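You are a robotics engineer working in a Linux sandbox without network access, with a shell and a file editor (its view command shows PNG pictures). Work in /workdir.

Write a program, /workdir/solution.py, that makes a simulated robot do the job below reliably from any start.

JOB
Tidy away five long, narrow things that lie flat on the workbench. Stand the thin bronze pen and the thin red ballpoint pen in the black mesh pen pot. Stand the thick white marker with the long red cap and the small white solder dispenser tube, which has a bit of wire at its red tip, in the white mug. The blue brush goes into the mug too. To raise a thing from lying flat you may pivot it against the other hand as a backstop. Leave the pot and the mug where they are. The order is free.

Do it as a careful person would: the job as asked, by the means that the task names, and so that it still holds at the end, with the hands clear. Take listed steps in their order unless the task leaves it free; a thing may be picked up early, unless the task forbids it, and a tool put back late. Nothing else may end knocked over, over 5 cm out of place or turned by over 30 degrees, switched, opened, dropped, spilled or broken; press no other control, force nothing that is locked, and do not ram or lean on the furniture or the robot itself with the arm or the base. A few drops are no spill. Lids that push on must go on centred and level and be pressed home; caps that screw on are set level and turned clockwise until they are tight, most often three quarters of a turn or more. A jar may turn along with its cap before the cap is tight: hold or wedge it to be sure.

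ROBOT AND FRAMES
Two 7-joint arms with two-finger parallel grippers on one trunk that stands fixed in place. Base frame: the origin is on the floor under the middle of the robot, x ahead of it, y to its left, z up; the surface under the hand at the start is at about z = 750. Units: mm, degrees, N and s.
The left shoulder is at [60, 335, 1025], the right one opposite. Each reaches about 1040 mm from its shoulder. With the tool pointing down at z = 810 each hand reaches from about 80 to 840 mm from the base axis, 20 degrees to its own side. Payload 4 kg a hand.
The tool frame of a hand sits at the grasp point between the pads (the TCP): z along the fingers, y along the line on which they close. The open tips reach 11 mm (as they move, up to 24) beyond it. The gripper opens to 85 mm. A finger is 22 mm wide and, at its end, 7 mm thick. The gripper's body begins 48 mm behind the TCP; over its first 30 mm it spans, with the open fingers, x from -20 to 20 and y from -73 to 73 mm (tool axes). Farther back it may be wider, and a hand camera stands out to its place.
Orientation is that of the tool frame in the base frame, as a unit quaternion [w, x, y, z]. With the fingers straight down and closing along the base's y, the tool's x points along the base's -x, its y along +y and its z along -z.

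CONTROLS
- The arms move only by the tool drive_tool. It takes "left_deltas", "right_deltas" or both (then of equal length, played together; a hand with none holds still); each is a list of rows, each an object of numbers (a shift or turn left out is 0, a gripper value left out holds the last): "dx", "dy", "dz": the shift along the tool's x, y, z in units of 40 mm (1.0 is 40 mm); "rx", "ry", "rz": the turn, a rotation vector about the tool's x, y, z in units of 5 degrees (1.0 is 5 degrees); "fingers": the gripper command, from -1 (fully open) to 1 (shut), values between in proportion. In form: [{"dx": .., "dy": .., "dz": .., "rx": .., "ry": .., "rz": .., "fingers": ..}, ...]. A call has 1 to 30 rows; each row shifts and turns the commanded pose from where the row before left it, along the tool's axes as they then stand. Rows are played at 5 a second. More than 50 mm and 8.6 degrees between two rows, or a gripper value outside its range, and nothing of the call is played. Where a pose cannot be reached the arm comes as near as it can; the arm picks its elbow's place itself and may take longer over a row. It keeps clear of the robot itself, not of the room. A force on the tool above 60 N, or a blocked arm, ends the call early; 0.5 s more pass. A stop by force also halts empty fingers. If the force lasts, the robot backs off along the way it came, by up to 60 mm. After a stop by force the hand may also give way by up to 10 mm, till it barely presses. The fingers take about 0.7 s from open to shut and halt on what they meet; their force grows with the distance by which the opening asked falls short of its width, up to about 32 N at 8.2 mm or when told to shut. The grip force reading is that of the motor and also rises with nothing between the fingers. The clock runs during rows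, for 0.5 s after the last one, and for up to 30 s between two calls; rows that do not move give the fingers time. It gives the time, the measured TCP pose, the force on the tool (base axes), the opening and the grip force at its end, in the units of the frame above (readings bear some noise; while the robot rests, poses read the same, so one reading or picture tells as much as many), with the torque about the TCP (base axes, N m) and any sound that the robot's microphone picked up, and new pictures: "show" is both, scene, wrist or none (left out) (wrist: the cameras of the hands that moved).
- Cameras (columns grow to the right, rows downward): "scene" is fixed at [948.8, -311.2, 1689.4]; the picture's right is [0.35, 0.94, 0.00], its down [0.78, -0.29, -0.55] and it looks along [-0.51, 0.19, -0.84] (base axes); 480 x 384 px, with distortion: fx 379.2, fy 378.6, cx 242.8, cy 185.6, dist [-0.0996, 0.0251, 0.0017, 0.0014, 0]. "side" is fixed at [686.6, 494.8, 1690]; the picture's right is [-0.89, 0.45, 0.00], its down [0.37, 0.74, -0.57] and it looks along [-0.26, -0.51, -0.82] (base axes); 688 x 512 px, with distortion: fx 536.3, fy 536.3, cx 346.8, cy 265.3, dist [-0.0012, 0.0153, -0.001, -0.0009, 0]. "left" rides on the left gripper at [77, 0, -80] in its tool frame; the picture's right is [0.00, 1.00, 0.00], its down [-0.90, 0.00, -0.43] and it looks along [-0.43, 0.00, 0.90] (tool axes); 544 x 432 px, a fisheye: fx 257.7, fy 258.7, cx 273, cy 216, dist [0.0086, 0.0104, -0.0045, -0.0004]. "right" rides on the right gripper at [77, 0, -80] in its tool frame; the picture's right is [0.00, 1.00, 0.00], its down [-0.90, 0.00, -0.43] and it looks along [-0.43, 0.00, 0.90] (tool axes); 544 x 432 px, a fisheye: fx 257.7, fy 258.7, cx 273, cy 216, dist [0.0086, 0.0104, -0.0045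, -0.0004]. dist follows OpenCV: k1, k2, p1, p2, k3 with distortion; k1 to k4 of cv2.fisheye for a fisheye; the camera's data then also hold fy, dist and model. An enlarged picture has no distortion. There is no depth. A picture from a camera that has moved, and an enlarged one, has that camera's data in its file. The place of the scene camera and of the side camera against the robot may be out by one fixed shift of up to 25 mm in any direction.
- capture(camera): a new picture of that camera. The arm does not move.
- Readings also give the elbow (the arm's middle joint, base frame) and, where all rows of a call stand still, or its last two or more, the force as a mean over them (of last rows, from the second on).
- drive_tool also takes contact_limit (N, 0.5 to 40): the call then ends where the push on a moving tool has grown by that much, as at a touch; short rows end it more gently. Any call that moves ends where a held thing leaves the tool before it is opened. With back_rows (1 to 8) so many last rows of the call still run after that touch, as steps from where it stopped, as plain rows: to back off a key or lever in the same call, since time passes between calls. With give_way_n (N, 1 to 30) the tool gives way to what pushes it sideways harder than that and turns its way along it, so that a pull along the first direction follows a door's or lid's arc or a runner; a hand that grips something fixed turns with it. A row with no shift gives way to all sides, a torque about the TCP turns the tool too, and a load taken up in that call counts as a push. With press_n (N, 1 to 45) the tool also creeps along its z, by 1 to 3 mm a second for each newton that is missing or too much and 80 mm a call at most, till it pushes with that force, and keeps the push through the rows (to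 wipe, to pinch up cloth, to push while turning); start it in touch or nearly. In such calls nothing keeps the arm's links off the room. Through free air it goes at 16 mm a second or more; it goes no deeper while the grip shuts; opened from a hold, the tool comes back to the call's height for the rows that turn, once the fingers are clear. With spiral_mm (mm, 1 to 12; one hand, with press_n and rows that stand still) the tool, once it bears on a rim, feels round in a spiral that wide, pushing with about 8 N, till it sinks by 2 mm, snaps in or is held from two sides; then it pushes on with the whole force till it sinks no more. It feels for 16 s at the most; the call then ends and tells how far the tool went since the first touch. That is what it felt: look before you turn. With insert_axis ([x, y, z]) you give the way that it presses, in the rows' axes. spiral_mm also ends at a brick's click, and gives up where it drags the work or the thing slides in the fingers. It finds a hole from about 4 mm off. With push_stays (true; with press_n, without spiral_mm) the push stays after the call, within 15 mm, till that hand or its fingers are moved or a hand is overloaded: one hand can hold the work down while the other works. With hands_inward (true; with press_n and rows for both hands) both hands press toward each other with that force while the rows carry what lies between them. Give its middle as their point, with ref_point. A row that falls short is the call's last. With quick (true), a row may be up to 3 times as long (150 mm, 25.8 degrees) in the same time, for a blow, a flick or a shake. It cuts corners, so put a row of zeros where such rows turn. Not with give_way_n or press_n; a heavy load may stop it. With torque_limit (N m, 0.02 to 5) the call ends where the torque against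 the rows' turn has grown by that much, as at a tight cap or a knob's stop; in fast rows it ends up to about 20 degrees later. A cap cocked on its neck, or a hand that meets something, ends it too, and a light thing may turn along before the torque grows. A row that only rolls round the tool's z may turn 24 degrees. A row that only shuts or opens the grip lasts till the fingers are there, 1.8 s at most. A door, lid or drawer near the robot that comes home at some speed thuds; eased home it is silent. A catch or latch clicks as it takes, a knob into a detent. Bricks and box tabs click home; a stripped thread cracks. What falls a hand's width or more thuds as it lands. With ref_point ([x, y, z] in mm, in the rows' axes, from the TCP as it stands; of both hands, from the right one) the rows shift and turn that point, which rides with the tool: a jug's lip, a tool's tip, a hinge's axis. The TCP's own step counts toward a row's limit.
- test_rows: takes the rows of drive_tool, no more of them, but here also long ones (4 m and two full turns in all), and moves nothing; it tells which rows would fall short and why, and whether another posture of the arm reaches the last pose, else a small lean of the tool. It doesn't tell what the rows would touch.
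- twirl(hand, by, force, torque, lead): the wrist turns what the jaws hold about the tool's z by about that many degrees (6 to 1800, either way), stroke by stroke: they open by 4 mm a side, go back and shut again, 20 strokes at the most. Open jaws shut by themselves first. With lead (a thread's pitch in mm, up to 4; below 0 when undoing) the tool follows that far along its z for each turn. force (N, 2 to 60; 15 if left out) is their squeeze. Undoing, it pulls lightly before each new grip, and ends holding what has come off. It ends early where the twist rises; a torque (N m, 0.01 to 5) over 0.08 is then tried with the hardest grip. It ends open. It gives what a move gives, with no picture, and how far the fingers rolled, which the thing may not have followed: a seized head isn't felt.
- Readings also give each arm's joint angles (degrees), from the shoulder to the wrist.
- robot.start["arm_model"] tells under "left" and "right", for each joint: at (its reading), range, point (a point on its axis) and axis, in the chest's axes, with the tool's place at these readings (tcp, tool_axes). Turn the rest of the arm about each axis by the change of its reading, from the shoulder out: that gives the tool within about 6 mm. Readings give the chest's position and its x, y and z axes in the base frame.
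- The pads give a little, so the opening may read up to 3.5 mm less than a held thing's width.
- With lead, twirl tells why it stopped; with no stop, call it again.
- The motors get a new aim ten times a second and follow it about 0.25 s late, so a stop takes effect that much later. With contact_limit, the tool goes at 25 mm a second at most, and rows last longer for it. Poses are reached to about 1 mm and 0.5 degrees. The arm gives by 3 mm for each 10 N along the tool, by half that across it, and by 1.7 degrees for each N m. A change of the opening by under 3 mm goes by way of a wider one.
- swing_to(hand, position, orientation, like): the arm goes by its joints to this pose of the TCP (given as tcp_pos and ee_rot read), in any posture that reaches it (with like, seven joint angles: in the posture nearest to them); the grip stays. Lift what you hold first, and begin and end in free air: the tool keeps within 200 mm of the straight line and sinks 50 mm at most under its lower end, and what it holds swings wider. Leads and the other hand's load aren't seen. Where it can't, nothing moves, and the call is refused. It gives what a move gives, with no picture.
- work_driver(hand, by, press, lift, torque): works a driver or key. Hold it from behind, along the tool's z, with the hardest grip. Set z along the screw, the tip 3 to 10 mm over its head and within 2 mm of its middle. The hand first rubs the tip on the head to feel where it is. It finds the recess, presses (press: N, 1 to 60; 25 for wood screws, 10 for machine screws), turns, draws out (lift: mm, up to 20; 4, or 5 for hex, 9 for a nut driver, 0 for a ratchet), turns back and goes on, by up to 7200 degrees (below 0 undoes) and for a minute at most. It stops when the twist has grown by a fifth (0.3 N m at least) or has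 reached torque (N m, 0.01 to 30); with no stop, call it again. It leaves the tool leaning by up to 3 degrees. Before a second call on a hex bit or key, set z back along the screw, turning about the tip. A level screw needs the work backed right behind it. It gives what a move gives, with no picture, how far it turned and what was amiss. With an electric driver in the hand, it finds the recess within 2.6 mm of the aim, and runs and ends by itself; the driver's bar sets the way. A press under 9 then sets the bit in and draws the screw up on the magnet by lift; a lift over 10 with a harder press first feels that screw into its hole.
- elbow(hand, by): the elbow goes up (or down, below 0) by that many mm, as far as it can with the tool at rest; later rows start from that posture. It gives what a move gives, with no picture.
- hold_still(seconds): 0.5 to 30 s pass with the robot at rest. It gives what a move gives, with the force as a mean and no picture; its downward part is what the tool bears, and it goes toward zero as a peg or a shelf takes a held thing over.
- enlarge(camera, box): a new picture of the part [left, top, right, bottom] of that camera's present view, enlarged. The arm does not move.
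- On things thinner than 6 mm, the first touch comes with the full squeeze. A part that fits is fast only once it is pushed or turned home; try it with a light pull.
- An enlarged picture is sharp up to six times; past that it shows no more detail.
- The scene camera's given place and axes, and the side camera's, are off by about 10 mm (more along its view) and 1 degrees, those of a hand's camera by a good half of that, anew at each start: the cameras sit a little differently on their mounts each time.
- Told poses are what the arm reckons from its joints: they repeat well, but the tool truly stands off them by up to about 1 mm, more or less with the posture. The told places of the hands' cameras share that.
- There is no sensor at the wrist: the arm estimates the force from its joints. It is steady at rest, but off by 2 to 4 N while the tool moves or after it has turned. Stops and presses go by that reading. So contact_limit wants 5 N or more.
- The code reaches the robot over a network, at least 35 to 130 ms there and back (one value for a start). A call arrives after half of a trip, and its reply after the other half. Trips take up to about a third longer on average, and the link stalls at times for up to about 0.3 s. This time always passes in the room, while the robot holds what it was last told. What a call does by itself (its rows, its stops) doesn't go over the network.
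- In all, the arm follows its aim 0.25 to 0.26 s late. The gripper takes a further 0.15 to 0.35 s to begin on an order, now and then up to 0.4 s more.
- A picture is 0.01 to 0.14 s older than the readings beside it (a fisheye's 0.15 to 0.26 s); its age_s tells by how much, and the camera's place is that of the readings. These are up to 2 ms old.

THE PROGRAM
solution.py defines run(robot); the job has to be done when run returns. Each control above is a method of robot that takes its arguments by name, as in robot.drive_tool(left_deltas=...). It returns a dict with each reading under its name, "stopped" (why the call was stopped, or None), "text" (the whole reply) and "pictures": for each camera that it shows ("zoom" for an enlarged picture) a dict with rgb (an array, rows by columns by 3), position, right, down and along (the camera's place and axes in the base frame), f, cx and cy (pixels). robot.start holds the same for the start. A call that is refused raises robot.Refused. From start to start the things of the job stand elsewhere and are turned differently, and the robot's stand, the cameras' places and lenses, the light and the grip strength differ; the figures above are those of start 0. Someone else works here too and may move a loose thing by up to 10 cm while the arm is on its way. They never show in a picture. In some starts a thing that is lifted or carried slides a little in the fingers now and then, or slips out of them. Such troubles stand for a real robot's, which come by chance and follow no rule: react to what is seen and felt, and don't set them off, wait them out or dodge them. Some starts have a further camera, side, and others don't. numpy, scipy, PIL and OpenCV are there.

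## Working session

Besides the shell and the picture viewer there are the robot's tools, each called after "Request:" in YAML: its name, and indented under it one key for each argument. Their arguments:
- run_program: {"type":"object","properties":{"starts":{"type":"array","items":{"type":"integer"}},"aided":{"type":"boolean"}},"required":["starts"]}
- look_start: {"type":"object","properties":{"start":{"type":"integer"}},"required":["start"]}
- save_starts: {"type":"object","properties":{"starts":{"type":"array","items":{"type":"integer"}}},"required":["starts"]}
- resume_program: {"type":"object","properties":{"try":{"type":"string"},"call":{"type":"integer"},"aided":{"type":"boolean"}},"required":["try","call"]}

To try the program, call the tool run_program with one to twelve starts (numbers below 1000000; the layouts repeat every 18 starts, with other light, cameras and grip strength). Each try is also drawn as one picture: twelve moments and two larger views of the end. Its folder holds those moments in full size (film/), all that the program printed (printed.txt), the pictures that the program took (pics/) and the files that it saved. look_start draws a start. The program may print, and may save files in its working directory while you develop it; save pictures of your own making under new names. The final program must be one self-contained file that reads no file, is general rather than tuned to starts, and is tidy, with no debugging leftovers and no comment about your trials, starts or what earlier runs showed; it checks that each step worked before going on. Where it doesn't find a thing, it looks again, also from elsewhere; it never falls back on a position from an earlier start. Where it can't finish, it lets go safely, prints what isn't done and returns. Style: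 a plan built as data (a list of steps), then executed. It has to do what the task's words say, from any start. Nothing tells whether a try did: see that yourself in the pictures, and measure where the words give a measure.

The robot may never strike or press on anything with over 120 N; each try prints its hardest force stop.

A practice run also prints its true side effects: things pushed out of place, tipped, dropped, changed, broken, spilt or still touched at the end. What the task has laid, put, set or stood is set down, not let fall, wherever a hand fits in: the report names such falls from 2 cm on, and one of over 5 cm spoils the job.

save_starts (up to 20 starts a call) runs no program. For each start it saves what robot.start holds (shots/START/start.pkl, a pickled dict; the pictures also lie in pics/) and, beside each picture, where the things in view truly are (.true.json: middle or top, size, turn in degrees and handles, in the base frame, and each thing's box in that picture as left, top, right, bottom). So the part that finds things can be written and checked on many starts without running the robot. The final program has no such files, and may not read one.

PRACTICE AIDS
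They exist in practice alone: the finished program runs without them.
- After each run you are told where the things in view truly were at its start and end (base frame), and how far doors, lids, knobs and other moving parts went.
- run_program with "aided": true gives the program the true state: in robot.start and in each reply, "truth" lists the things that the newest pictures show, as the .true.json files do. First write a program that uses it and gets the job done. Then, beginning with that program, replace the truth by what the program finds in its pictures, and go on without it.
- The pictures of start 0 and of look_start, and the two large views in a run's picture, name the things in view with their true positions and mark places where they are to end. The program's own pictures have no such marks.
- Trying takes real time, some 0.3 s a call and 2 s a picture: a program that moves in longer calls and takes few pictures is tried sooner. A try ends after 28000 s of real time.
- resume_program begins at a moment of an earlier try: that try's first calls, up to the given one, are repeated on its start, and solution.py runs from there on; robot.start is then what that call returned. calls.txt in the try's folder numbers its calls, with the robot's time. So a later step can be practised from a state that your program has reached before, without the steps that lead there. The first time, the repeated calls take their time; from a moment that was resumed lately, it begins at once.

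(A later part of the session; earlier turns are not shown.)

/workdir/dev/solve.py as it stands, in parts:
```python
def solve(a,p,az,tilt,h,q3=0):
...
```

View /workdir/v/a.png

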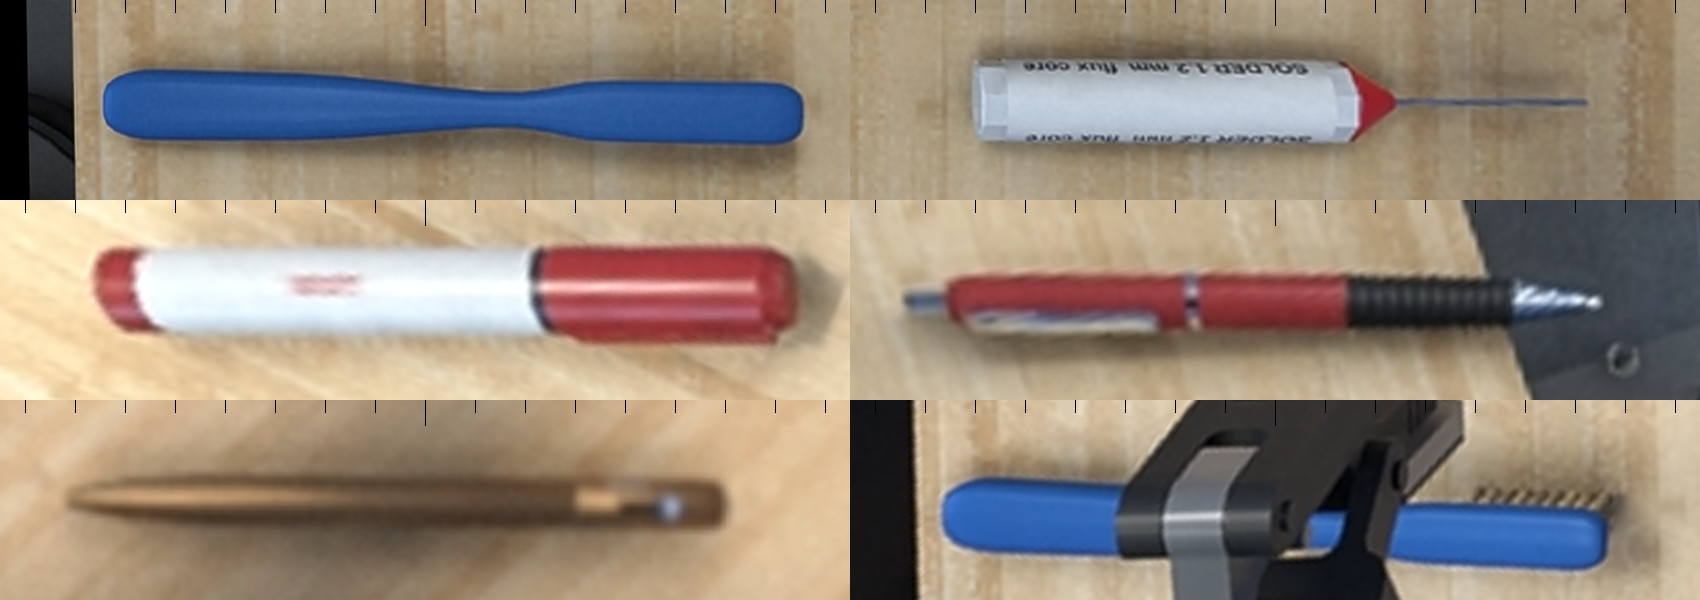

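```bash
cd /workdir; mkdir -p src; cat > src/a_head.py <<'E'
"""Stand two pens in the pen pot, and the solder tube, the marker and the brush in the mug.

A lying thing is gripped near one end with the hand leaning back over that end. A quarter turn about
the closing line then brings it upright, and it is lowered into its cup until it stands on the bottom.
Lengths are in mm and angles in degrees, in the base frame.
"""
from dataclasses import dataclass, replace
from functools import lru_cache
from itertools import islice, product

import cv2
import numpy as np
from scipy.optimize import least_squares, minimize
from scipy.spatial.transform import Rotation

PLAN = [
    ("survey",),
    ("stand", "solder tube", "mug"),
    ("stand", "marker", "mug"),
    ("stand", "brush", "mug"),
    ("stand", "red pen", "pot"),
    ("stand", "bronze pen", "pot"),
    ("check",),
]


@dataclass(frozen=True)
class Kind:
    """A long thing. Places on it are measured from its middle, positive toward its head."""
    length: float
    width: float
    height: float   # of its axis over the bench, when it lies
    grips: tuple    # places to hold it for standing it up, best first; the nearer end goes on top
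    middle: float   # where to hold it for laying it elsewhere
    parts: tuple    # (from, to, width, colour)


KINDS = {
    "solder tube": Kind(125, 16, 8, (4, -2), -24, ((-62, 14, 16, "white"), (14, 21, 10, "red"))),
    "marker": Kind(135, 18, 9, (38, -38, 46, -46, 28, -28), 0,
                   ((-67, -58, 16, "red"), (-58, 19, 16, "white"), (21, 67, 18, "red"))),
    "brush": Kind(142, 14, 9, (44, -42, -50, 52, -32), -20,
                  ((-70, -15, 13, "blue"), (-15, 22, 8, "blue"), (22, 70, 12, "blue"))),
    "red pen": Kind(142, 10, 5, (-36, 36, -45, 44, -26, 26), 0,
                    ((-62, -22, 10, "red"), (-22, 18, 10, "red"), (18, 52, 10, "black"))),
    "bronze pen": Kind(130, 10, 5, (32, -32, 40, -24, 24), 0,
                       ((-55, -15, 9, "bronze"), (-15, 25, 10, "bronze"), (25, 64, 10, "bronze"))),
}


@dataclass(frozen=True)
class CupKind:
    outer: float
    inner: float
    floor: float    # heights over the bench
    rim: float
    handle: float   # how far a handle reaches from the axis


CUPS = {"mug": CupKind(39, 35, 9, 97, 78), "pot": CupKind(40, 37.5, 4, 98, 0)}

BENCH = 750.0
CRUISE = 1010.0     # a TCP this high passes over everything on the near part of the bench
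TIP = 24.4          # how far the nearly shut finger tips reach beyond the TCP
UP = np.array([0.0, 0.0, 1.0])
SIDE = {"left": 1, "right": -1}


class Trouble(Exception):
    """A step did not work as planned."""


# ---------------------------------------------------------------- geometry

def heading(azimuth):
    return np.array([np.cos(np.radians(azimuth)), np.sin(np.radians(azimuth)), 0.0])


def azimuth_of(v):
    return float(np.degrees(np.arctan2(v[1], v[0])))


def wrap(angle):
    return (angle + 180) % 360 - 180


def unit(v):
    return v / np.linalg.norm(v, axis=-1, keepdims=True)


def level(v):
    return v * [1, 1, 0]


@dataclass(frozen=True)
class Pose:
    """A tool pose whose closing line is level. The hand camera is on the side `azimuth`; a positive
    tilt swings the fingers from straight down toward that side."""
    p: np.ndarray
    azimuth: float
    tilt: float

    @property
    def axes(self):
        d, t = heading(self.azimuth), np.radians(self.tilt)
        return np.column_stack([np.cos(t) * d + np.sin(t) * UP, [d[1], -d[0], 0], np.sin(t) * d - np.cos(t) * UP])

    def shifted(self, by):
        return replace(self, p=self.p + by)

    def at_height(self, z):
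        return self.shifted((z - self.p[2]) * UP)

    def placed(self, local, point):
        """The same orientation, with the tool's point `local` at `point`."""
        return replace(self, p=point - self.axes @ local)

    def to_base(self, local):
        return self.p + local @ self.axes.T

    def to_tool(self, point):
        return (point - self.p) @ self.axes


def path_through(poses, step=30.0, turn=6.0):
    """Even steps along straight legs through the poses, without the first."""
    path = []
    for a, b in zip(poses, poses[1:]):
        spin, tip = b.azimuth - a.azimuth, b.tilt - a.tilt
        count = int(np.ceil(max(np.linalg.norm(b.p - a.p) / step, np.hypot(spin, tip) / turn, 1e-6)))
        path += [Pose(a.p + (b.p - a.p) * u, a.azimuth + spin * u, a.tilt + tip * u)
                 for u in np.arange(1, count + 1) / count]
    return path


@dataclass(frozen=True)
class Thing:
    name: str
    centre: np.ndarray
    axis: np.ndarray    # toward its head

    @property
    def kind(self):
        return KINDS[self.name]

    def at(self, places):
        return self.centre + np.multiply.outer(places, self.axis)

    def spine(self, count=15):
        return self.at(np.linspace(-0.5, 0.5, count) * self.kind.length)


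E
cat > src/b_arm.py <<'E'
# ---------------------------------------------------------------- the robot's shape and reach

class Arm:
    """Kinematics of one arm. Joint angles are in degrees."""

    def __init__(self, start, hand):
        model = start["arm_model"][hand]
        origin, chest = np.array(start["chest position"]), np.array(start["chest axes"])
        self.side = SIDE[hand]
        self.zero, self.limits = np.array(model["at"]), np.array(model["range"])
        self.points, self.axes = origin + np.array(model["point"]) @ chest, unit(np.array(model["axis"]) @ chest)
        self.tcp = origin + np.array(model["tcp"]) @ chest
        self.tool = Rotation.from_matrix((np.array(model["tool_axes"]) @ chest).T).as_matrix()
        self.skew = np.array([np.cross(np.eye(3), axis) for axis in self.axes])
        self.shoulder = self.points[1]

    def forward(self, q):
        """TCP, tool axes, and a point and the axis of each joint."""
        angle = np.radians(q - self.zero)[:, None, None]
        turns = np.eye(3) + np.sin(angle) * self.skew + (1 - np.cos(angle)) * self.skew @ self.skew
        turn, shift, points, axes = np.eye(3), np.zeros(3), np.empty((7, 3)), np.empty((7, 3))
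        for i in range(7):
            points[i], axes[i] = turn @ self.points[i] + shift, turn @ self.axes[i]
            turn = turn @ turns[i]
            shift = points[i] - turn @ self.points[i]
        return turn @ self.tcp + shift, turn @ self.tool, points, axes

    def inverse(self, q, pose):
        """The joints that reach a nearby pose by the least motion, as the arm's own controller does."""
        goal = pose.axes
        for _ in range(12):
            p, tool, points, axes = self.forward(q)
            turn = goal @ tool.T
            error = np.r_[(pose.p - p) / 1000, (turn - turn.T)[[2, 0, 1], [1, 2, 0]] / 2]
            if np.abs(error).max() < 3e-4:
                return q
            jacobian = np.vstack([np.cross(axes, (p - points) / 1000).T, axes.T])
            step = np.degrees(jacobian.T @ np.linalg.solve(jacobian @ jacobian.T + 1e-5 * np.eye(6), error))
            q = q + step * min(1, 15 / np.abs(step).max())
        return None

    def room(self, q):
        """Degrees left to the nearest joint limit, or to a straight elbow."""
        return min((q - self.limits[:, 0]).min(), (self.limits[:, 1] - q).min(), q[3] - 12)

    def upright(self, q):
        """Whether the elbow is high and on its own side, clear of the bench and of the other arm."""
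        elbow = self.forward(q)[2][3]
        return elbow[2] > BENCH + 340 and 120 < self.side * elbow[1] < 690

    def follow(self, q, path, margin=4.0):
        """The joints at the end of a path and the least room on the way; None if it can't be followed."""
        least = 90.0
        for pose in path:
            before, q = q, self.inverse(q, pose)
            if q is None or np.abs(q - before).max() > 25:
                return None
            least = min(least, self.room(q))
            if least < min(margin, self.room(before)) or not self.upright(q):
                return None
        return q, least

    def postures(self, pose, near=None):
        """Elbow-up postures that reach a pose, the most comfortable first."""
        yaw = azimuth_of(pose.p - self.shoulder) * self.axes[0, 2]
        found = []
        for swivel, lap in product((0, -40, 40), (0, -360, 360)):
            q = np.array([yaw - 0.6 * swivel * self.side * self.axes[0, 2] * -1, 30, swivel, 90, 0, 60, 0])
            p, tool = self.forward(q)[:2]
            first = azimuth_of(tool[:, 0])
            spin = wrap(pose.azimuth - first) + lap
            if abs(spin) > 235:
                continue
            for between in path_through([Pose(p, first, 0), Pose(pose.p, first + spin, pose.tilt)], 80, 20):
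                q = self.inverse(q, between)
                if q is None:
                    break
            if q is not None and self.room(q) > 4 and self.upright(q):
                found.append(q)
        return sorted(found, key=lambda q: -min(self.room(q), 20) + (0 if near is None else np.abs(q - near).max() / 15))


@lru_cache(maxsize=None)
def hand_points(opening):
    """Points all over the gripper and the wrist, in the tool frame."""
    y = opening / 2
    boxes = [
        (-11, 11, y, y + 7.5, -13, TIP), (-8, 8, y + 7.5, y + 14, -13, 18), (-14, 14, y, y + 29, -33, -13),
        (-20, 20, y, y + 12, -48, -18), (-14, 14, y + 12, y + 38, -46, -33), (-14, 14, 30, min(y + 47, 70), -58, -46),
        (-14, 14, 40, 68, -80, -58), (-20, 20, 0, 42, -103, -48), (-53, -30, 0, 17, -121, -85),
        (62, 97, 0, 15, -117, -84), (38, 77, 0, 45, -165, -139),
    ]
    parts = [np.array(list(product(*[np.linspace(a, b, 2 + int((b - a) // 12)) for a, b in zip(box[::2], box[1::2])])))
             for box in boxes]
    parts.append(np.array([(38 if z > -260 else 50) * heading(a) + z * UP
                           for a in range(0, 181, 20) for z in range(-103, -350, -16)]))
    half = np.vstack(parts)
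    return np.vstack([half, half * [1, -1, 1]])


def gap(points, rings):
    """Least distance from points to upright rings, given as rows of x, y, inner and outer radius, top."""
    points = points[points[:, 2] < rings[:, 4].max() + 40]
    if not len(points):
        return 40.0
    radius = np.hypot(points[:, :1] - rings[:, 0], points[:, 1:2] - rings[:, 1])
    beside, over = np.maximum(radius - rings[:, 3], rings[:, 2] - radius), points[:, 2:] - rings[:, 4]
    apart = np.where((beside > 0) & (over > 0), np.hypot(beside, over), np.maximum(beside, over))
    return min(float(apart.min()), 40.0)


E
cat > t1.py <<'E'
import pickle,time
exec(open('src/a_head.py').read()); exec(open('src/b_arm.py').read())
np.set_printoptions(suppress=True,precision=0,linewidth=150)
st=pickle.load(open('shots/0/start.pkl','rb'))
print(len(hand_points(30)))
for h in('left','right'):
    a=Arm(st,h)
    for sw in (-40,0,40):
        p,R,P,A=a.forward(np.array([0,30,sw,90,0,60,0.])); print(h,sw,p,P[3],R[:,2]*10)
    t=time.time(); print(a.postures(Pose(np.array([450,200*a.side,800.]),-40*a.side,50)),time.time()-t)
E
python3 t1.py
```

```text
1618
left -40 [440.  30. 982.] [ 267.  337. 1391.] [-1. -3. -9.]
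left 0 [543. 329. 922.] [ 270.  335. 1389.] [  0.   0. -10.]
left 40 [455. 633. 973.] [ 274.  337. 1387.] [-1.  3. -9.]
[] 0.01615166664123535
right -40 [440. -30. 982.] [ 267. -337. 1391.] [-1.  3. -9.]
right 0 [ 543. -328.  923.] [ 270. -335. 1389.] [  0.   0. -10.]
right 40 [ 455. -633.  973.] [ 274. -337. 1387.] [-1. -3. -9.]
[] 0.013616800308227539
```

```bash
cd /workdir; cat >> t1.py <<'E'
a=Arm(st,'left'); q=np.array([20,30,0,90,0,60,0.]); p,R,_,_=a.forward(q); print(p,R*10,azimuth_of(R[:,0]))
for b in path_through([Pose(p,azimuth_of(R[:,0]),0),Pose(np.array([450,200,800.]),-40,50)],80,20):
    q=a.inverse(q,b); print(q, a.room(q), a.forward(q)[2][3])
E
python3 t1.py | tail -9
```

```text
right 0 [ 543. -328.  923.] [ 270. -335. 1389.] [  0.   0. -10.]
right 40 [ 455. -633.  973.] [ 274. -337. 1387.] [-1. -3. -9.]
[] 0.028985023498535156
[513. 164. 922.] [[  9.  -3.   0.]
 [ -3.  -9.   0.]
 [  0.  -0. -10.]] -20.000218738038395
[ 14.  23.  -4. 116.  -2.  25.  10.] 29.39113818874975 [ 219.  295. 1413.]
[-11.  30. -28. 137.  -3. -15.  27.] 8.061934566784032 [ 261.  377. 1391.]
[-26.  56. -28. 150.  21. -55.  39.] -5.201464888540443 [ 367.  490. 1264.]
```

```bash
cd /workdir; sed -i 's/yaw - 0.6 \* swivel \* self.side \* self.axes\[0, 2\] \* -1/yaw + 0.95 * swivel/' src/b_arm.py
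sed -i 's/(4, -2), -24/(2, -4), -24/' src/a_head.py
cat > src/d_plan.py <<'E'
# ---------------------------------------------------------------- planning

@dataclass(frozen=True)
class Hold:
    """A thing in a hand; `thing` is in the tool frame, `top` is +1 if its head is to go on top."""
    hand: str
    thing: Thing
    top: int

    @property
    def foot(self):
        return self.thing.at(-self.top * self.thing.kind.length / 2)

    @property
    def upright_tilt(self):
        down = -self.top * self.thing.axis
        return np.degrees(np.arctan2(down[2], down[0])) - 90

    def seen_from(self, pose):
        return Thing(self.thing.name, pose.to_base(self.thing.centre), pose.axes @ self.thing.axis)


@dataclass(frozen=True)
class Pick:
    hold: Hold
    pose: Pose
    hover: Pose
    place: float
    cost: float


def lying(name, x, y, azimuth):
    return Thing(name, np.array([x, y, BENCH + KINDS[name].height]), heading(azimuth))


def open_width(name):
    return KINDS[name].width + 18


def release_width(name):
    return KINDS[name].width + 8


class Planner:
    """Chooses grips and paths that the arms can follow and that keep clear of what is known."""

    def __init__(self, arms, world):
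        self.arms, self.world = arms, world

    def pick_at(self, thing, hand, place, top, tilt):
        """The grip with the pads' lower corner just over the bench, beside that place on the thing."""
        corner = level(thing.at(place)) + (BENCH + 0.8) * UP
        pose = Pose(corner, azimuth_of(-top * thing.axis), tilt).placed(np.array([-11.0, 0, TIP]), corner)
        hold = Hold(hand, Thing(thing.name, pose.to_tool(thing.centre), thing.axis @ pose.axes), top)
        points = pose.to_base(hand_points(open_width(thing.name)))
        clear = gap(points, self.world.rings(without=thing.name))
        cost = np.inf if clear < 4 else 2 * max(0, 14 - clear) + self.world.clutter_cost(points, thing)
        return Pick(hold, pose, pose.shifted(105 * UP), place, cost)

    def picks(self, thing, choices):
        """Grips that are clear, the best first, from (place, top, tilt, cost) choices."""
        found = []
        for hand, (place, top, tilt, cost) in product(SIDE, choices):
            away = thing.at(place) - self.arms[hand].shoulder
            if SIDE[hand] * thing.centre[1] > -180 and np.linalg.norm(away) < 900:
                pick = self.pick_at(thing, hand, place, top, tilt)
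                found.append(replace(pick, cost=pick.cost + cost + max(0, -SIDE[hand] * thing.centre[1]) / 15))
        return sorted((pick for pick in found if np.isfinite(pick.cost)), key=lambda pick: pick.cost)

    def standing_picks(self, thing):
        kind = thing.kind
        return self.picks(thing, [(place, 1 if place > kind.middle else -1, tilt, 3 * rank + cost)
                                  for rank, place in enumerate(kind.grips) for tilt, cost in ((52, 0), (44, 3), (36, 12))])

    def reach(self, pick):
        """Postures at the hover pose from which the arm gets down to the thing."""
        arm = self.arms[pick.hold.hand]
        return [q for q in arm.postures(pick.hover) if arm.follow(q, path_through([pick.hover, pick.pose]))][:3]

    def carry_is_clear(self, hold, path):
        rings = self.world.rings(without=hold.thing.name)
        for pose in path:
            spine = hold.seen_from(pose).spine()
            if (gap(pose.to_base(hand_points(open_width(hold.thing.name))), rings) < 3 or spine[:, 2].min() < BENCH + 25
                    or gap(spine, rings) < hold.thing.kind.width / 2 + 5):
                return False
        return True

    def set_downs(self, hold, cup):
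        """Poses that stand the held thing on the cup's floor in a free lane, the best first."""
        shape, name = CUPS[cup], hold.thing.name
        centre, rings = self.world.cups[cup], self.world.rings(without=name)
        spots = centre + np.array([r * heading(a) for r in (0, 7, 13, 19) for a in range(0, 360, 20 if r else 360)])
        free = self.world.lane_width(cup, spots, name) - hold.thing.kind.width / 2
        points = hand_points(release_width(name))
        found = []
        for i, azimuth in product(np.argsort(-free)[:(55 if name == "solder tube" else 6)], range(-180, 180, 20)):
            pose = Pose(spots[i], azimuth, hold.upright_tilt).placed(hold.foot, spots[i] + (BENCH + shape.floor + 1) * UP)
            clear = gap(pose.to_base(points), rings)
            if clear > 2:
                outward = azimuth_of(centre - self.arms[hold.hand].shoulder)
                found.append((2 * max(0, 10 - clear) + 3 * max(0, 9 - free[i]) + abs(abs(wrap(azimuth - outward)) - 100) / 15, pose))
        return [pose for _, pose in sorted(found, key=lambda item: item[0])]

    def carry_to_cup(self, hold, start, q, cup, tries=24):
        """Poses from `start` to over the cup, and the pose that sets the thing down; None if there is no way."""
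        arm, tried = self.arms[hold.hand], {}
        for down in self.set_downs(hold, cup):
            if down.azimuth in tried or len(tried) >= tries:
                continue
            tried[down.azimuth] = True
            for lap in (0, -360, 360):
                spin = wrap(down.azimuth - start.azimuth) + lap
                if abs(spin) > 250:
                    continue
                end = replace(down, azimuth=start.azimuth + spin)
                over = end.shifted(150 * UP)
                raised = start.at_height(max(start.p[2], BENCH + 130))
                high = max(over.p[2], raised.p[2])
                midway = Pose((raised.p + over.p) / 2, start.azimuth + spin / 2, (start.tilt + end.tilt) / 2).at_height(high)
                for route in ([raised, midway, over], [raised.at_height(high), midway, over]):
                    legs = path_through([start] + route)
                    if (arm.follow(q, legs + path_through([over, end, withdrawn(end), withdrawn(end).shifted(90 * UP)]))
                            and self.carry_is_clear(hold, [pose for pose in legs if pose.p[2] >= raised.p[2] - 1])):
                        return route, end
        return None

    def standing(self, thing, cup, tries=14):
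        """A pick and a posture from which the thing can be stood in the cup; None if there is none."""
        for pick in islice((pick for pick in self.standing_picks(thing) if self.reach(pick)), tries):
            for q in self.reach(pick):
                if self.carry_to_cup(pick.hold, pick.hover, q, cup):
                    return pick, q
        return None

    def relaying(self, thing, cup):
        """A pick from above, a posture and a pose that lays the thing where it can be stood up from."""
        middle = thing.kind.middle
        picks = self.picks(thing, [(middle + shift, top, tilt, abs(shift) / 4 + tilt / 4)
                                   for shift in (0, 14, -14, 28, -28) for top in (1, -1) for tilt in (0, 25)])
        for spot in islice(self.world.free_places(thing), 12):
            if not self.standing(spot, cup, tries=2):
                continue
            for pick in picks[:8]:
                hand = pick.hold.hand
                lay = self.pick_at(spot, hand, pick.place, pick.hold.top, pick.pose.tilt)
                for q, lap in product(self.reach(pick) if np.isfinite(lay.cost) else [], (0, -360, 360)):
                    spin = wrap(lay.pose.azimuth - pick.pose.azimuth) + lap
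                    end = replace(lay.pose, azimuth=pick.pose.azimuth + spin)
                    for height in (45, 160) if abs(spin) < 250 else ():
                        route = [pick.pose.shifted(height * UP), end.shifted(height * UP)]
                        if (self.carry_is_clear(pick.hold, path_through(route))
                                and self.arms[hand].follow(q, path_through([pick.hover, pick.pose, *route, end, end.shifted(105 * UP)]))):
                            return pick, q, route, end
        return None


def withdrawn(pose):
    return pose.shifted(-35 * pose.axes[:, 2] + 25 * UP)


E
cat > src/c_world.py <<'E'
# ---------------------------------------------------------------- what is known of the bench

class World:
    def __init__(self):
        self.cups = {}      # name -> axis on the floor, [x, y, 0]
        self.things = {}    # name -> Thing, where it was last seen
        self.inside = {}    # name -> the cup it stands in

    def rings(self, without=None):
        """The cups and the things as upright rings: x, y, inner and outer radius, top."""
        rows = []
        for name, (x, y, _) in self.cups.items():
            cup = CUPS[name]
            rows.append((x, y, cup.inner, cup.outer, BENCH + cup.rim))
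            if cup.handle:
                rows.append((x, y, cup.inner, cup.handle, BENCH + cup.rim - 8))
        for name, thing in self.things.items():
            if name != without:
                places = np.linspace(-0.48, 0.48, 15) * thing.kind.length
                for (x, y, z), radius in zip(thing.at(places), radii(name, places)):
                    rows.append((x, y, -1e3, radius, z + radius))
        return np.array(rows)

    def lane_width(self, cup, spots, without):
        """How far it is from upright lines through the spots to the cup's wall and to what stands in it."""
        free = CUPS[cup].inner - np.linalg.norm(level(spots - self.cups[cup]), axis=1)
        for name, where in self.inside.items():
            if where == cup and name != without:
                places = np.linspace(-0.5, 0.5, 30) * KINDS[name].length
                apart = np.linalg.norm(level(spots[:, None] - self.things[name].at(places)), axis=2)
                free = np.minimum(free, (apart - radii(name, places)).min(axis=1))
        return free

    def clutter_cost(self, points, thing):
        return 0.0

    def free_places(self, thing):
        """Ways to lay the thing on bare bench, the handiest first."""
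        found = []
        rings = self.rings(without=thing.name)
        for x, y, azimuth in product(range(380, 640, 30), range(60, 480, 30), (90, -90)):
            spot = lying(thing.name, x, y, azimuth)
            clear = gap(spot.at(np.linspace(-70, 130, 15)), rings)
            if clear > 30:
                found.append((np.linalg.norm(spot.centre - thing.centre) - 5 * clear + (azimuth < 0) * 100, spot))
        return [spot for _, spot in sorted(found, key=lambda item: item[0])]


def radii(name, places):
    """The thing's radius at these places; thin where it has no named part."""
    radius = np.full(len(places), 2.0 if name == "solder tube" else KINDS[name].width / 2)
    for first, last, width, _ in KINDS[name].parts:
        radius[(places >= first - 2) & (places <= last + 2)] = width / 2
    return radius


E
cat > src/e_hands.py <<'E'
# ---------------------------------------------------------------- moving the hands

class Hands:
    """Drives the arms, and keeps the last readings and the commanded poses."""

    def __init__(self, robot):
        self.robot, self.state = robot, robot.start
        self.arms = {hand: Arm(robot.start, hand) for hand in SIDE}
        self.aim = {hand: self.measured(hand) for hand in SIDE}

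    def measured(self, hand):
        turn = Rotation.from_quat(np.roll(self.state[f"{hand}_ee_rot"], -1))
        return np.array(self.state[f"{hand}_tcp_pos"]), turn.as_matrix()

    def pose(self, hand):
        p, axes = self.aim[hand]
        azimuth = azimuth_of(axes[:, 1]) + 90
        return Pose(p, azimuth, np.degrees(np.arctan2(axes[:, 2] @ heading(azimuth), -axes[2, 2])))

    def joints(self, hand):
        return np.array(self.state[f"{hand}_joint angles"])

    def opening(self, hand):
        return self.state[f"{hand}_opening"]

    def arrive(self, hand, reply, pose):
        """Note where a call has left the hand; return why it stopped short, if it did."""
        self.state = reply
        p, axes = self.measured(hand)
        short = np.linalg.norm(p - pose.p) > 6 or np.abs(axes - pose.axes).max() > 0.06
        stopped = reply["stopped"] or ("the arm fell short" if short else None)
        self.aim[hand] = (p, axes) if stopped else (pose.p, pose.axes)
        return stopped

    def drive(self, hand, poses, step=36.0, turn=7.5, **options):
        """Go through the poses on straight legs; return why the arm stopped short, if it did."""
        here = self.pose(hand)
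        here = replace(here, azimuth=poses[0].azimuth + wrap(here.azimuth - poses[0].azimuth))
        path = path_through([here, *poses], step, turn)
        for first in range(0, len(path), 30):
            (p, axes), rows = self.aim[hand], []
            for pose in path[first:first + 30]:
                shift = (pose.p - p) @ axes / 40
                spin = Rotation.from_matrix(axes.T @ pose.axes).as_rotvec(degrees=True) / 5
                rows.append(dict(zip(("dx", "dy", "dz", "rx", "ry", "rz"), map(float, [*shift, *spin]))))
                p, axes = pose.p, pose.axes
            stopped = self.arrive(hand, self.robot.drive_tool(**{f"{hand}_deltas": rows}, **options), pose)
            if stopped:
                return stopped
        return None

    def go(self, hand, *poses, **options):
        stopped = self.drive(hand, poses, **options)
        if stopped:
            raise Trouble(f"the {hand} hand did not get there: {stopped}")

    def fingers(self, hand, opening):
        self.state = self.robot.drive_tool(**{f"{hand}_deltas": [{"fingers": float(np.clip(1 - opening / 42.5, -1, 1))}]})

    def swing(self, hand, q):
        """Go to a posture by the joints, on a straight line in joint space."""
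        arm, first = self.arms[hand], self.joints(hand)
        count = int(np.ceil(np.abs(q - first).max() / 70))
        for u in np.arange(1, count + 1) / max(count, 1):
            between = first + (q - first) * u
            p, axes = arm.forward(between)[:2]
            reply = self.robot.swing_to(hand=hand, position=p.tolist(), like=between.tolist(),
                                        orientation=np.roll(Rotation.from_matrix(axes).as_quat(), 1).tolist())
            self.state, self.aim[hand] = reply, (p, axes)
            if reply["stopped"] or np.abs(self.joints(hand) - between).max() > 25:
                self.aim[hand] = self.measured(hand)
                raise Trouble(f"the {hand} arm did not swing as planned: {reply['stopped']}")

    def swing_is_clear(self, hand, first, last):
        """Whether the hand stays high, over the near part of the bench, on the way between two postures."""
        arm = self.arms[hand]
        for u in np.linspace(0, 1, 14)[1:-1]:
            q = first + (last - first) * u
            p, axes = arm.forward(q)[:2]
            points = p + hand_points(85)[::5] @ axes.T
            if points[:, 2].min() < BENCH + 175 or points[:, 0].min() < 110 or not arm.upright(q):
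                return False
        return True

    def travel(self, hand, pose, q=None):
        """Take an empty hand to a pose by way of the cruising height, arriving in the posture `q`."""
        arm = self.arms[hand]
        if self.pose(hand).p[2] < CRUISE - 5:
            self.go(hand, self.pose(hand).at_height(CRUISE))
        here = self.joints(hand)
        for goal in arm.postures(pose, near=here) if q is None else [q]:
            for height in (CRUISE, CRUISE + 60, CRUISE - 30, CRUISE + 120):
                high = pose.at_height(max(height, pose.p[2]))
                raised = arm.follow(goal, path_through([pose, high]))
                if raised and self.swing_is_clear(hand, here, raised[0]):
                    self.swing(hand, raised[0])
                    if high.p[2] > pose.p[2]:
                        self.go(hand, pose)
                    return
        raise Trouble(f"no clear way for the {hand} hand")


E
cat > dev/truthworld.py <<'E'
NAMES={"solder tube":"solder wire dispenser","marker":"marker pen","brush":"antistatic brush","red pen":"pen","bronze pen":"bronze pen","mug":"mug","pot":"pen pot"}
def from_truth(world,T):
    T={t['name']:t for t in T}
    for n,tn in NAMES.items():
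        t=T.get(tn)
        if t is None: continue
        c=np.array(t['centre'])
        if n=='mug': world.cups[n]=level(c-19*heading(t['yaw']))
        elif n=='pot': world.cups[n]=level(c)
        elif n not in world.inside and c[2]<775:
            az=t['yaw']+(90 if n in('solder tube','bronze pen') else 0)
            world.things[n]=lying(n,c[0],c[1],az)
def load_truth(s):
    import glob,json
    T=[]
    for f in glob.glob(f'/workdir/shots/{s}/pics/*.true.json'): T+=json.load(open(f))['things']
    return T
E
cat > t2.py <<'E'
import pickle,time,sys
for f in ('src/a_head.py','src/b_arm.py','src/c_world.py','src/d_plan.py','src/e_hands.py','dev/truthworld.py'): exec(open(f).read())
np.set_printoptions(suppress=True,precision=0,linewidth=150)
for s in map(int,sys.argv[1:]):
    st=pickle.load(open(f'shots/{s}/start.pkl','rb')); w=World(); from_truth(w,load_truth(s))
    pl=Planner({h:Arm(st,h) for h in SIDE},w)
    for step in PLAN[1:-1]:
        _,n,cup=step; t=time.time(); th=w.things[n]; r=pl.standing(th,cup); msg=''
        if not r:
            r2=pl.relaying(th,cup)
            if r2:
                pk,q,route,end=r2; th=pk.hold.seen_from(end); msg=f'RELAY {pk.hold.hand} {pk.place} {pk.pose.tilt} h{route[0].p[2]:.0f} spin {end.azimuth-pk.pose.azimuth:.0f} to {th.centre}'; w.things[n]=th; r=pl.standing(th,cup)
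        if r:
            pk,q=r; route,end=pl.carry_to_cup(pk.hold,pk.hover,q,cup)
            print(s,n,pk.hold.hand,pk.place,pk.pose.tilt,f'cost {pk.cost:.0f} az {pk.pose.azimuth:.0f}->{end.azimuth:.0f}',q,msg,f'{time.time()-t:.1f}s')
            w.things[n]=pk.hold.seen_from(end); w.inside[n]=cup
        else: print(s,n,'FAIL',msg,f'{time.time()-t:.1f}s')
E
export OMP_NUM_THREADS=1; python3 t2.py 0 1 2 3 4 5 6 7 8 > o1.txt & python3 t2.py 9 10 11 12 13 14 15 16 17 > o2.txt; wait; cat o1.txt o2.txt | cut -c1-170
```

```text
Still running in the background as job /tmp/bash_jobs.1000/db5666df49bd (pid 1531).
```

```bash
cd /workdir; kill -- -$(cat /tmp/bash_jobs.1000/db5666df49bd/pid); export OMP_NUM_THREADS=1; timeout 100 python3 -u -m cProfile -s cumtime t2.py 2 | head -40 | cut -c1-170
```

```text
(no output)
```

```bash
cd /workdir; export OMP_NUM_THREADS=1; cat > t3.py <<'E'
import pickle,time,sys
for f in ('src/a_head.py','src/b_arm.py','src/c_world.py','src/d_plan.py','src/e_hands.py','dev/truthworld.py'): exec(open(f).read())
np.set_printoptions(suppress=True,precision=0,linewidth=150)
s=2
st=pickle.load(open(f'shots/{s}/start.pkl','rb')); w=World(); from_truth(w,load_truth(s))
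pl=Planner({h:Arm(st,h) for h in SIDE},w)
for n in('solder tube','marker'):
    t=time.time(); P=pl.standing_picks(w.things[n]); print(len(P),time.time()-t)
    for pk in P[:6]:
        t=time.time(); Q=pl.reach(pk); print(pk.hold.hand,pk.place,pk.pose.tilt,pk.cost,Q,time.time()-t)
        if Q:
            t=time.time(); D=pl.set_downs(pk.hold,'mug'); print('  downs',len(D),time.time()-t)
            t=time.time(); D=pl.carry_to_cup(pk.hold,pk.hover,Q[0],'mug'); print('  carry',D and D[1],time.time()-t)
E
timeout 100 python3 -u t3.py | cut -c1-250
```

```text
0 0.10550522804260254
18 0.1468944549560547
left 38 52 0.0 [] 0.02037811279296875
left 38 44 3.0 [array([-79.,  49., -70., 138.,  13.,   9.,  65.])] 0.03025650978088379
  downs 108 0.12498688697814941
  carry Pose(p=array([526., -55., 875.]), azimuth=60.00000000000001, tilt=np.float64(-45.99999999999999)) 0.2082514762878418
left -38 44 6.0 [array([  34.,   53.,   10.,   72.,   12.,   95., -153.])] 0.06453394889831543
  downs 108 0.1238701343536377
  carry Pose(p=array([526., -55., 875.]), azimuth=60.0, tilt=np.float64(-45.99999999999999)) 0.17272186279296875
left 46 52 6.0 [] 0.019936084747314453
left 46 44 9.0 [array([-81.,  49., -71., 138.,  13.,  10.,  66.])] 0.026552915573120117
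  downs 108 0.08078455924987793
  carry Pose(p=array([526., -55., 883.]), azimuth=60.00000000000001, tilt=np.float64(-45.99999999999999)) 0.18524694442749023
left -38 52 11.405299879060745 [] 0.06767106056213379
```

```bash
cd /workdir; export OMP_NUM_THREADS=1; head -6 t3.py > t3b.py; cat >> t3b.py <<'E'
w.things={}; w.cups={'mug':np.array([500,-100,0.])}
th=lying('solder tube',450,250,90)
for tilt in (36,44,52,58):
  for place in (2,-4,7):
    pk=pl.pick_at(th,'left',place,1,tilt); h=pk.hold
    out=[]
    for off in (-8,0,7,13,19):
        pose=Pose(0,90,h.upright_tilt).placed(h.foot,w.cups['mug']+[0,-off,760])
        out.append(round(gap(pose.to_base(hand_points(24)),w.rings()),1))
    print(tilt,place,pose.p,out)
E
python3 t3b.py
```

```text
36 2 [ 500. -100.  830.] [-14.7, -14.7, -12.7, -12.7, -10.1]
36 -4 [ 500. -100.  824.] [-20.7, -18.7, -16.3, -12.9, -12.9]
36 7 [ 500. -100.  835.] [-9.7, -9.7, -9.7, -7.7, -7.7]
44 2 [ 500. -101.  834.] [-7.4, -7.3, -7.3, -6.5, -6.5]
44 -4 [ 500. -101.  828.] [-13.3, -13.3, -12.5, -12.5, -9.8]
44 7 [ 500. -101.  839.] [-5.8, -2.3, -2.3, -2.3, -1.5]
52 2 [ 500. -103.  837.] [-5.4, -1.6, -1.8, -0.5, -0.4]
52 -4 [ 500. -103.  831.] [-6.6, -6.4, -6.4, -6.4, -6.4]
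52 7 [ 500. -103.  842.] [-1.9, -1.5, -0.8, -0.4, -0.4]
58 2 [ 500. -104.  839.] [-2.4, -1.9, -1.6, -1.7, 0.3]
58 -4 [ 500. -104.  833.] [-5.7, -2.0, -2.0, -2.0, -2.0]
58 7 [ 500. -104.  844.] [-1.8, 0.1, 1.1, 1.0, 1.0]
```

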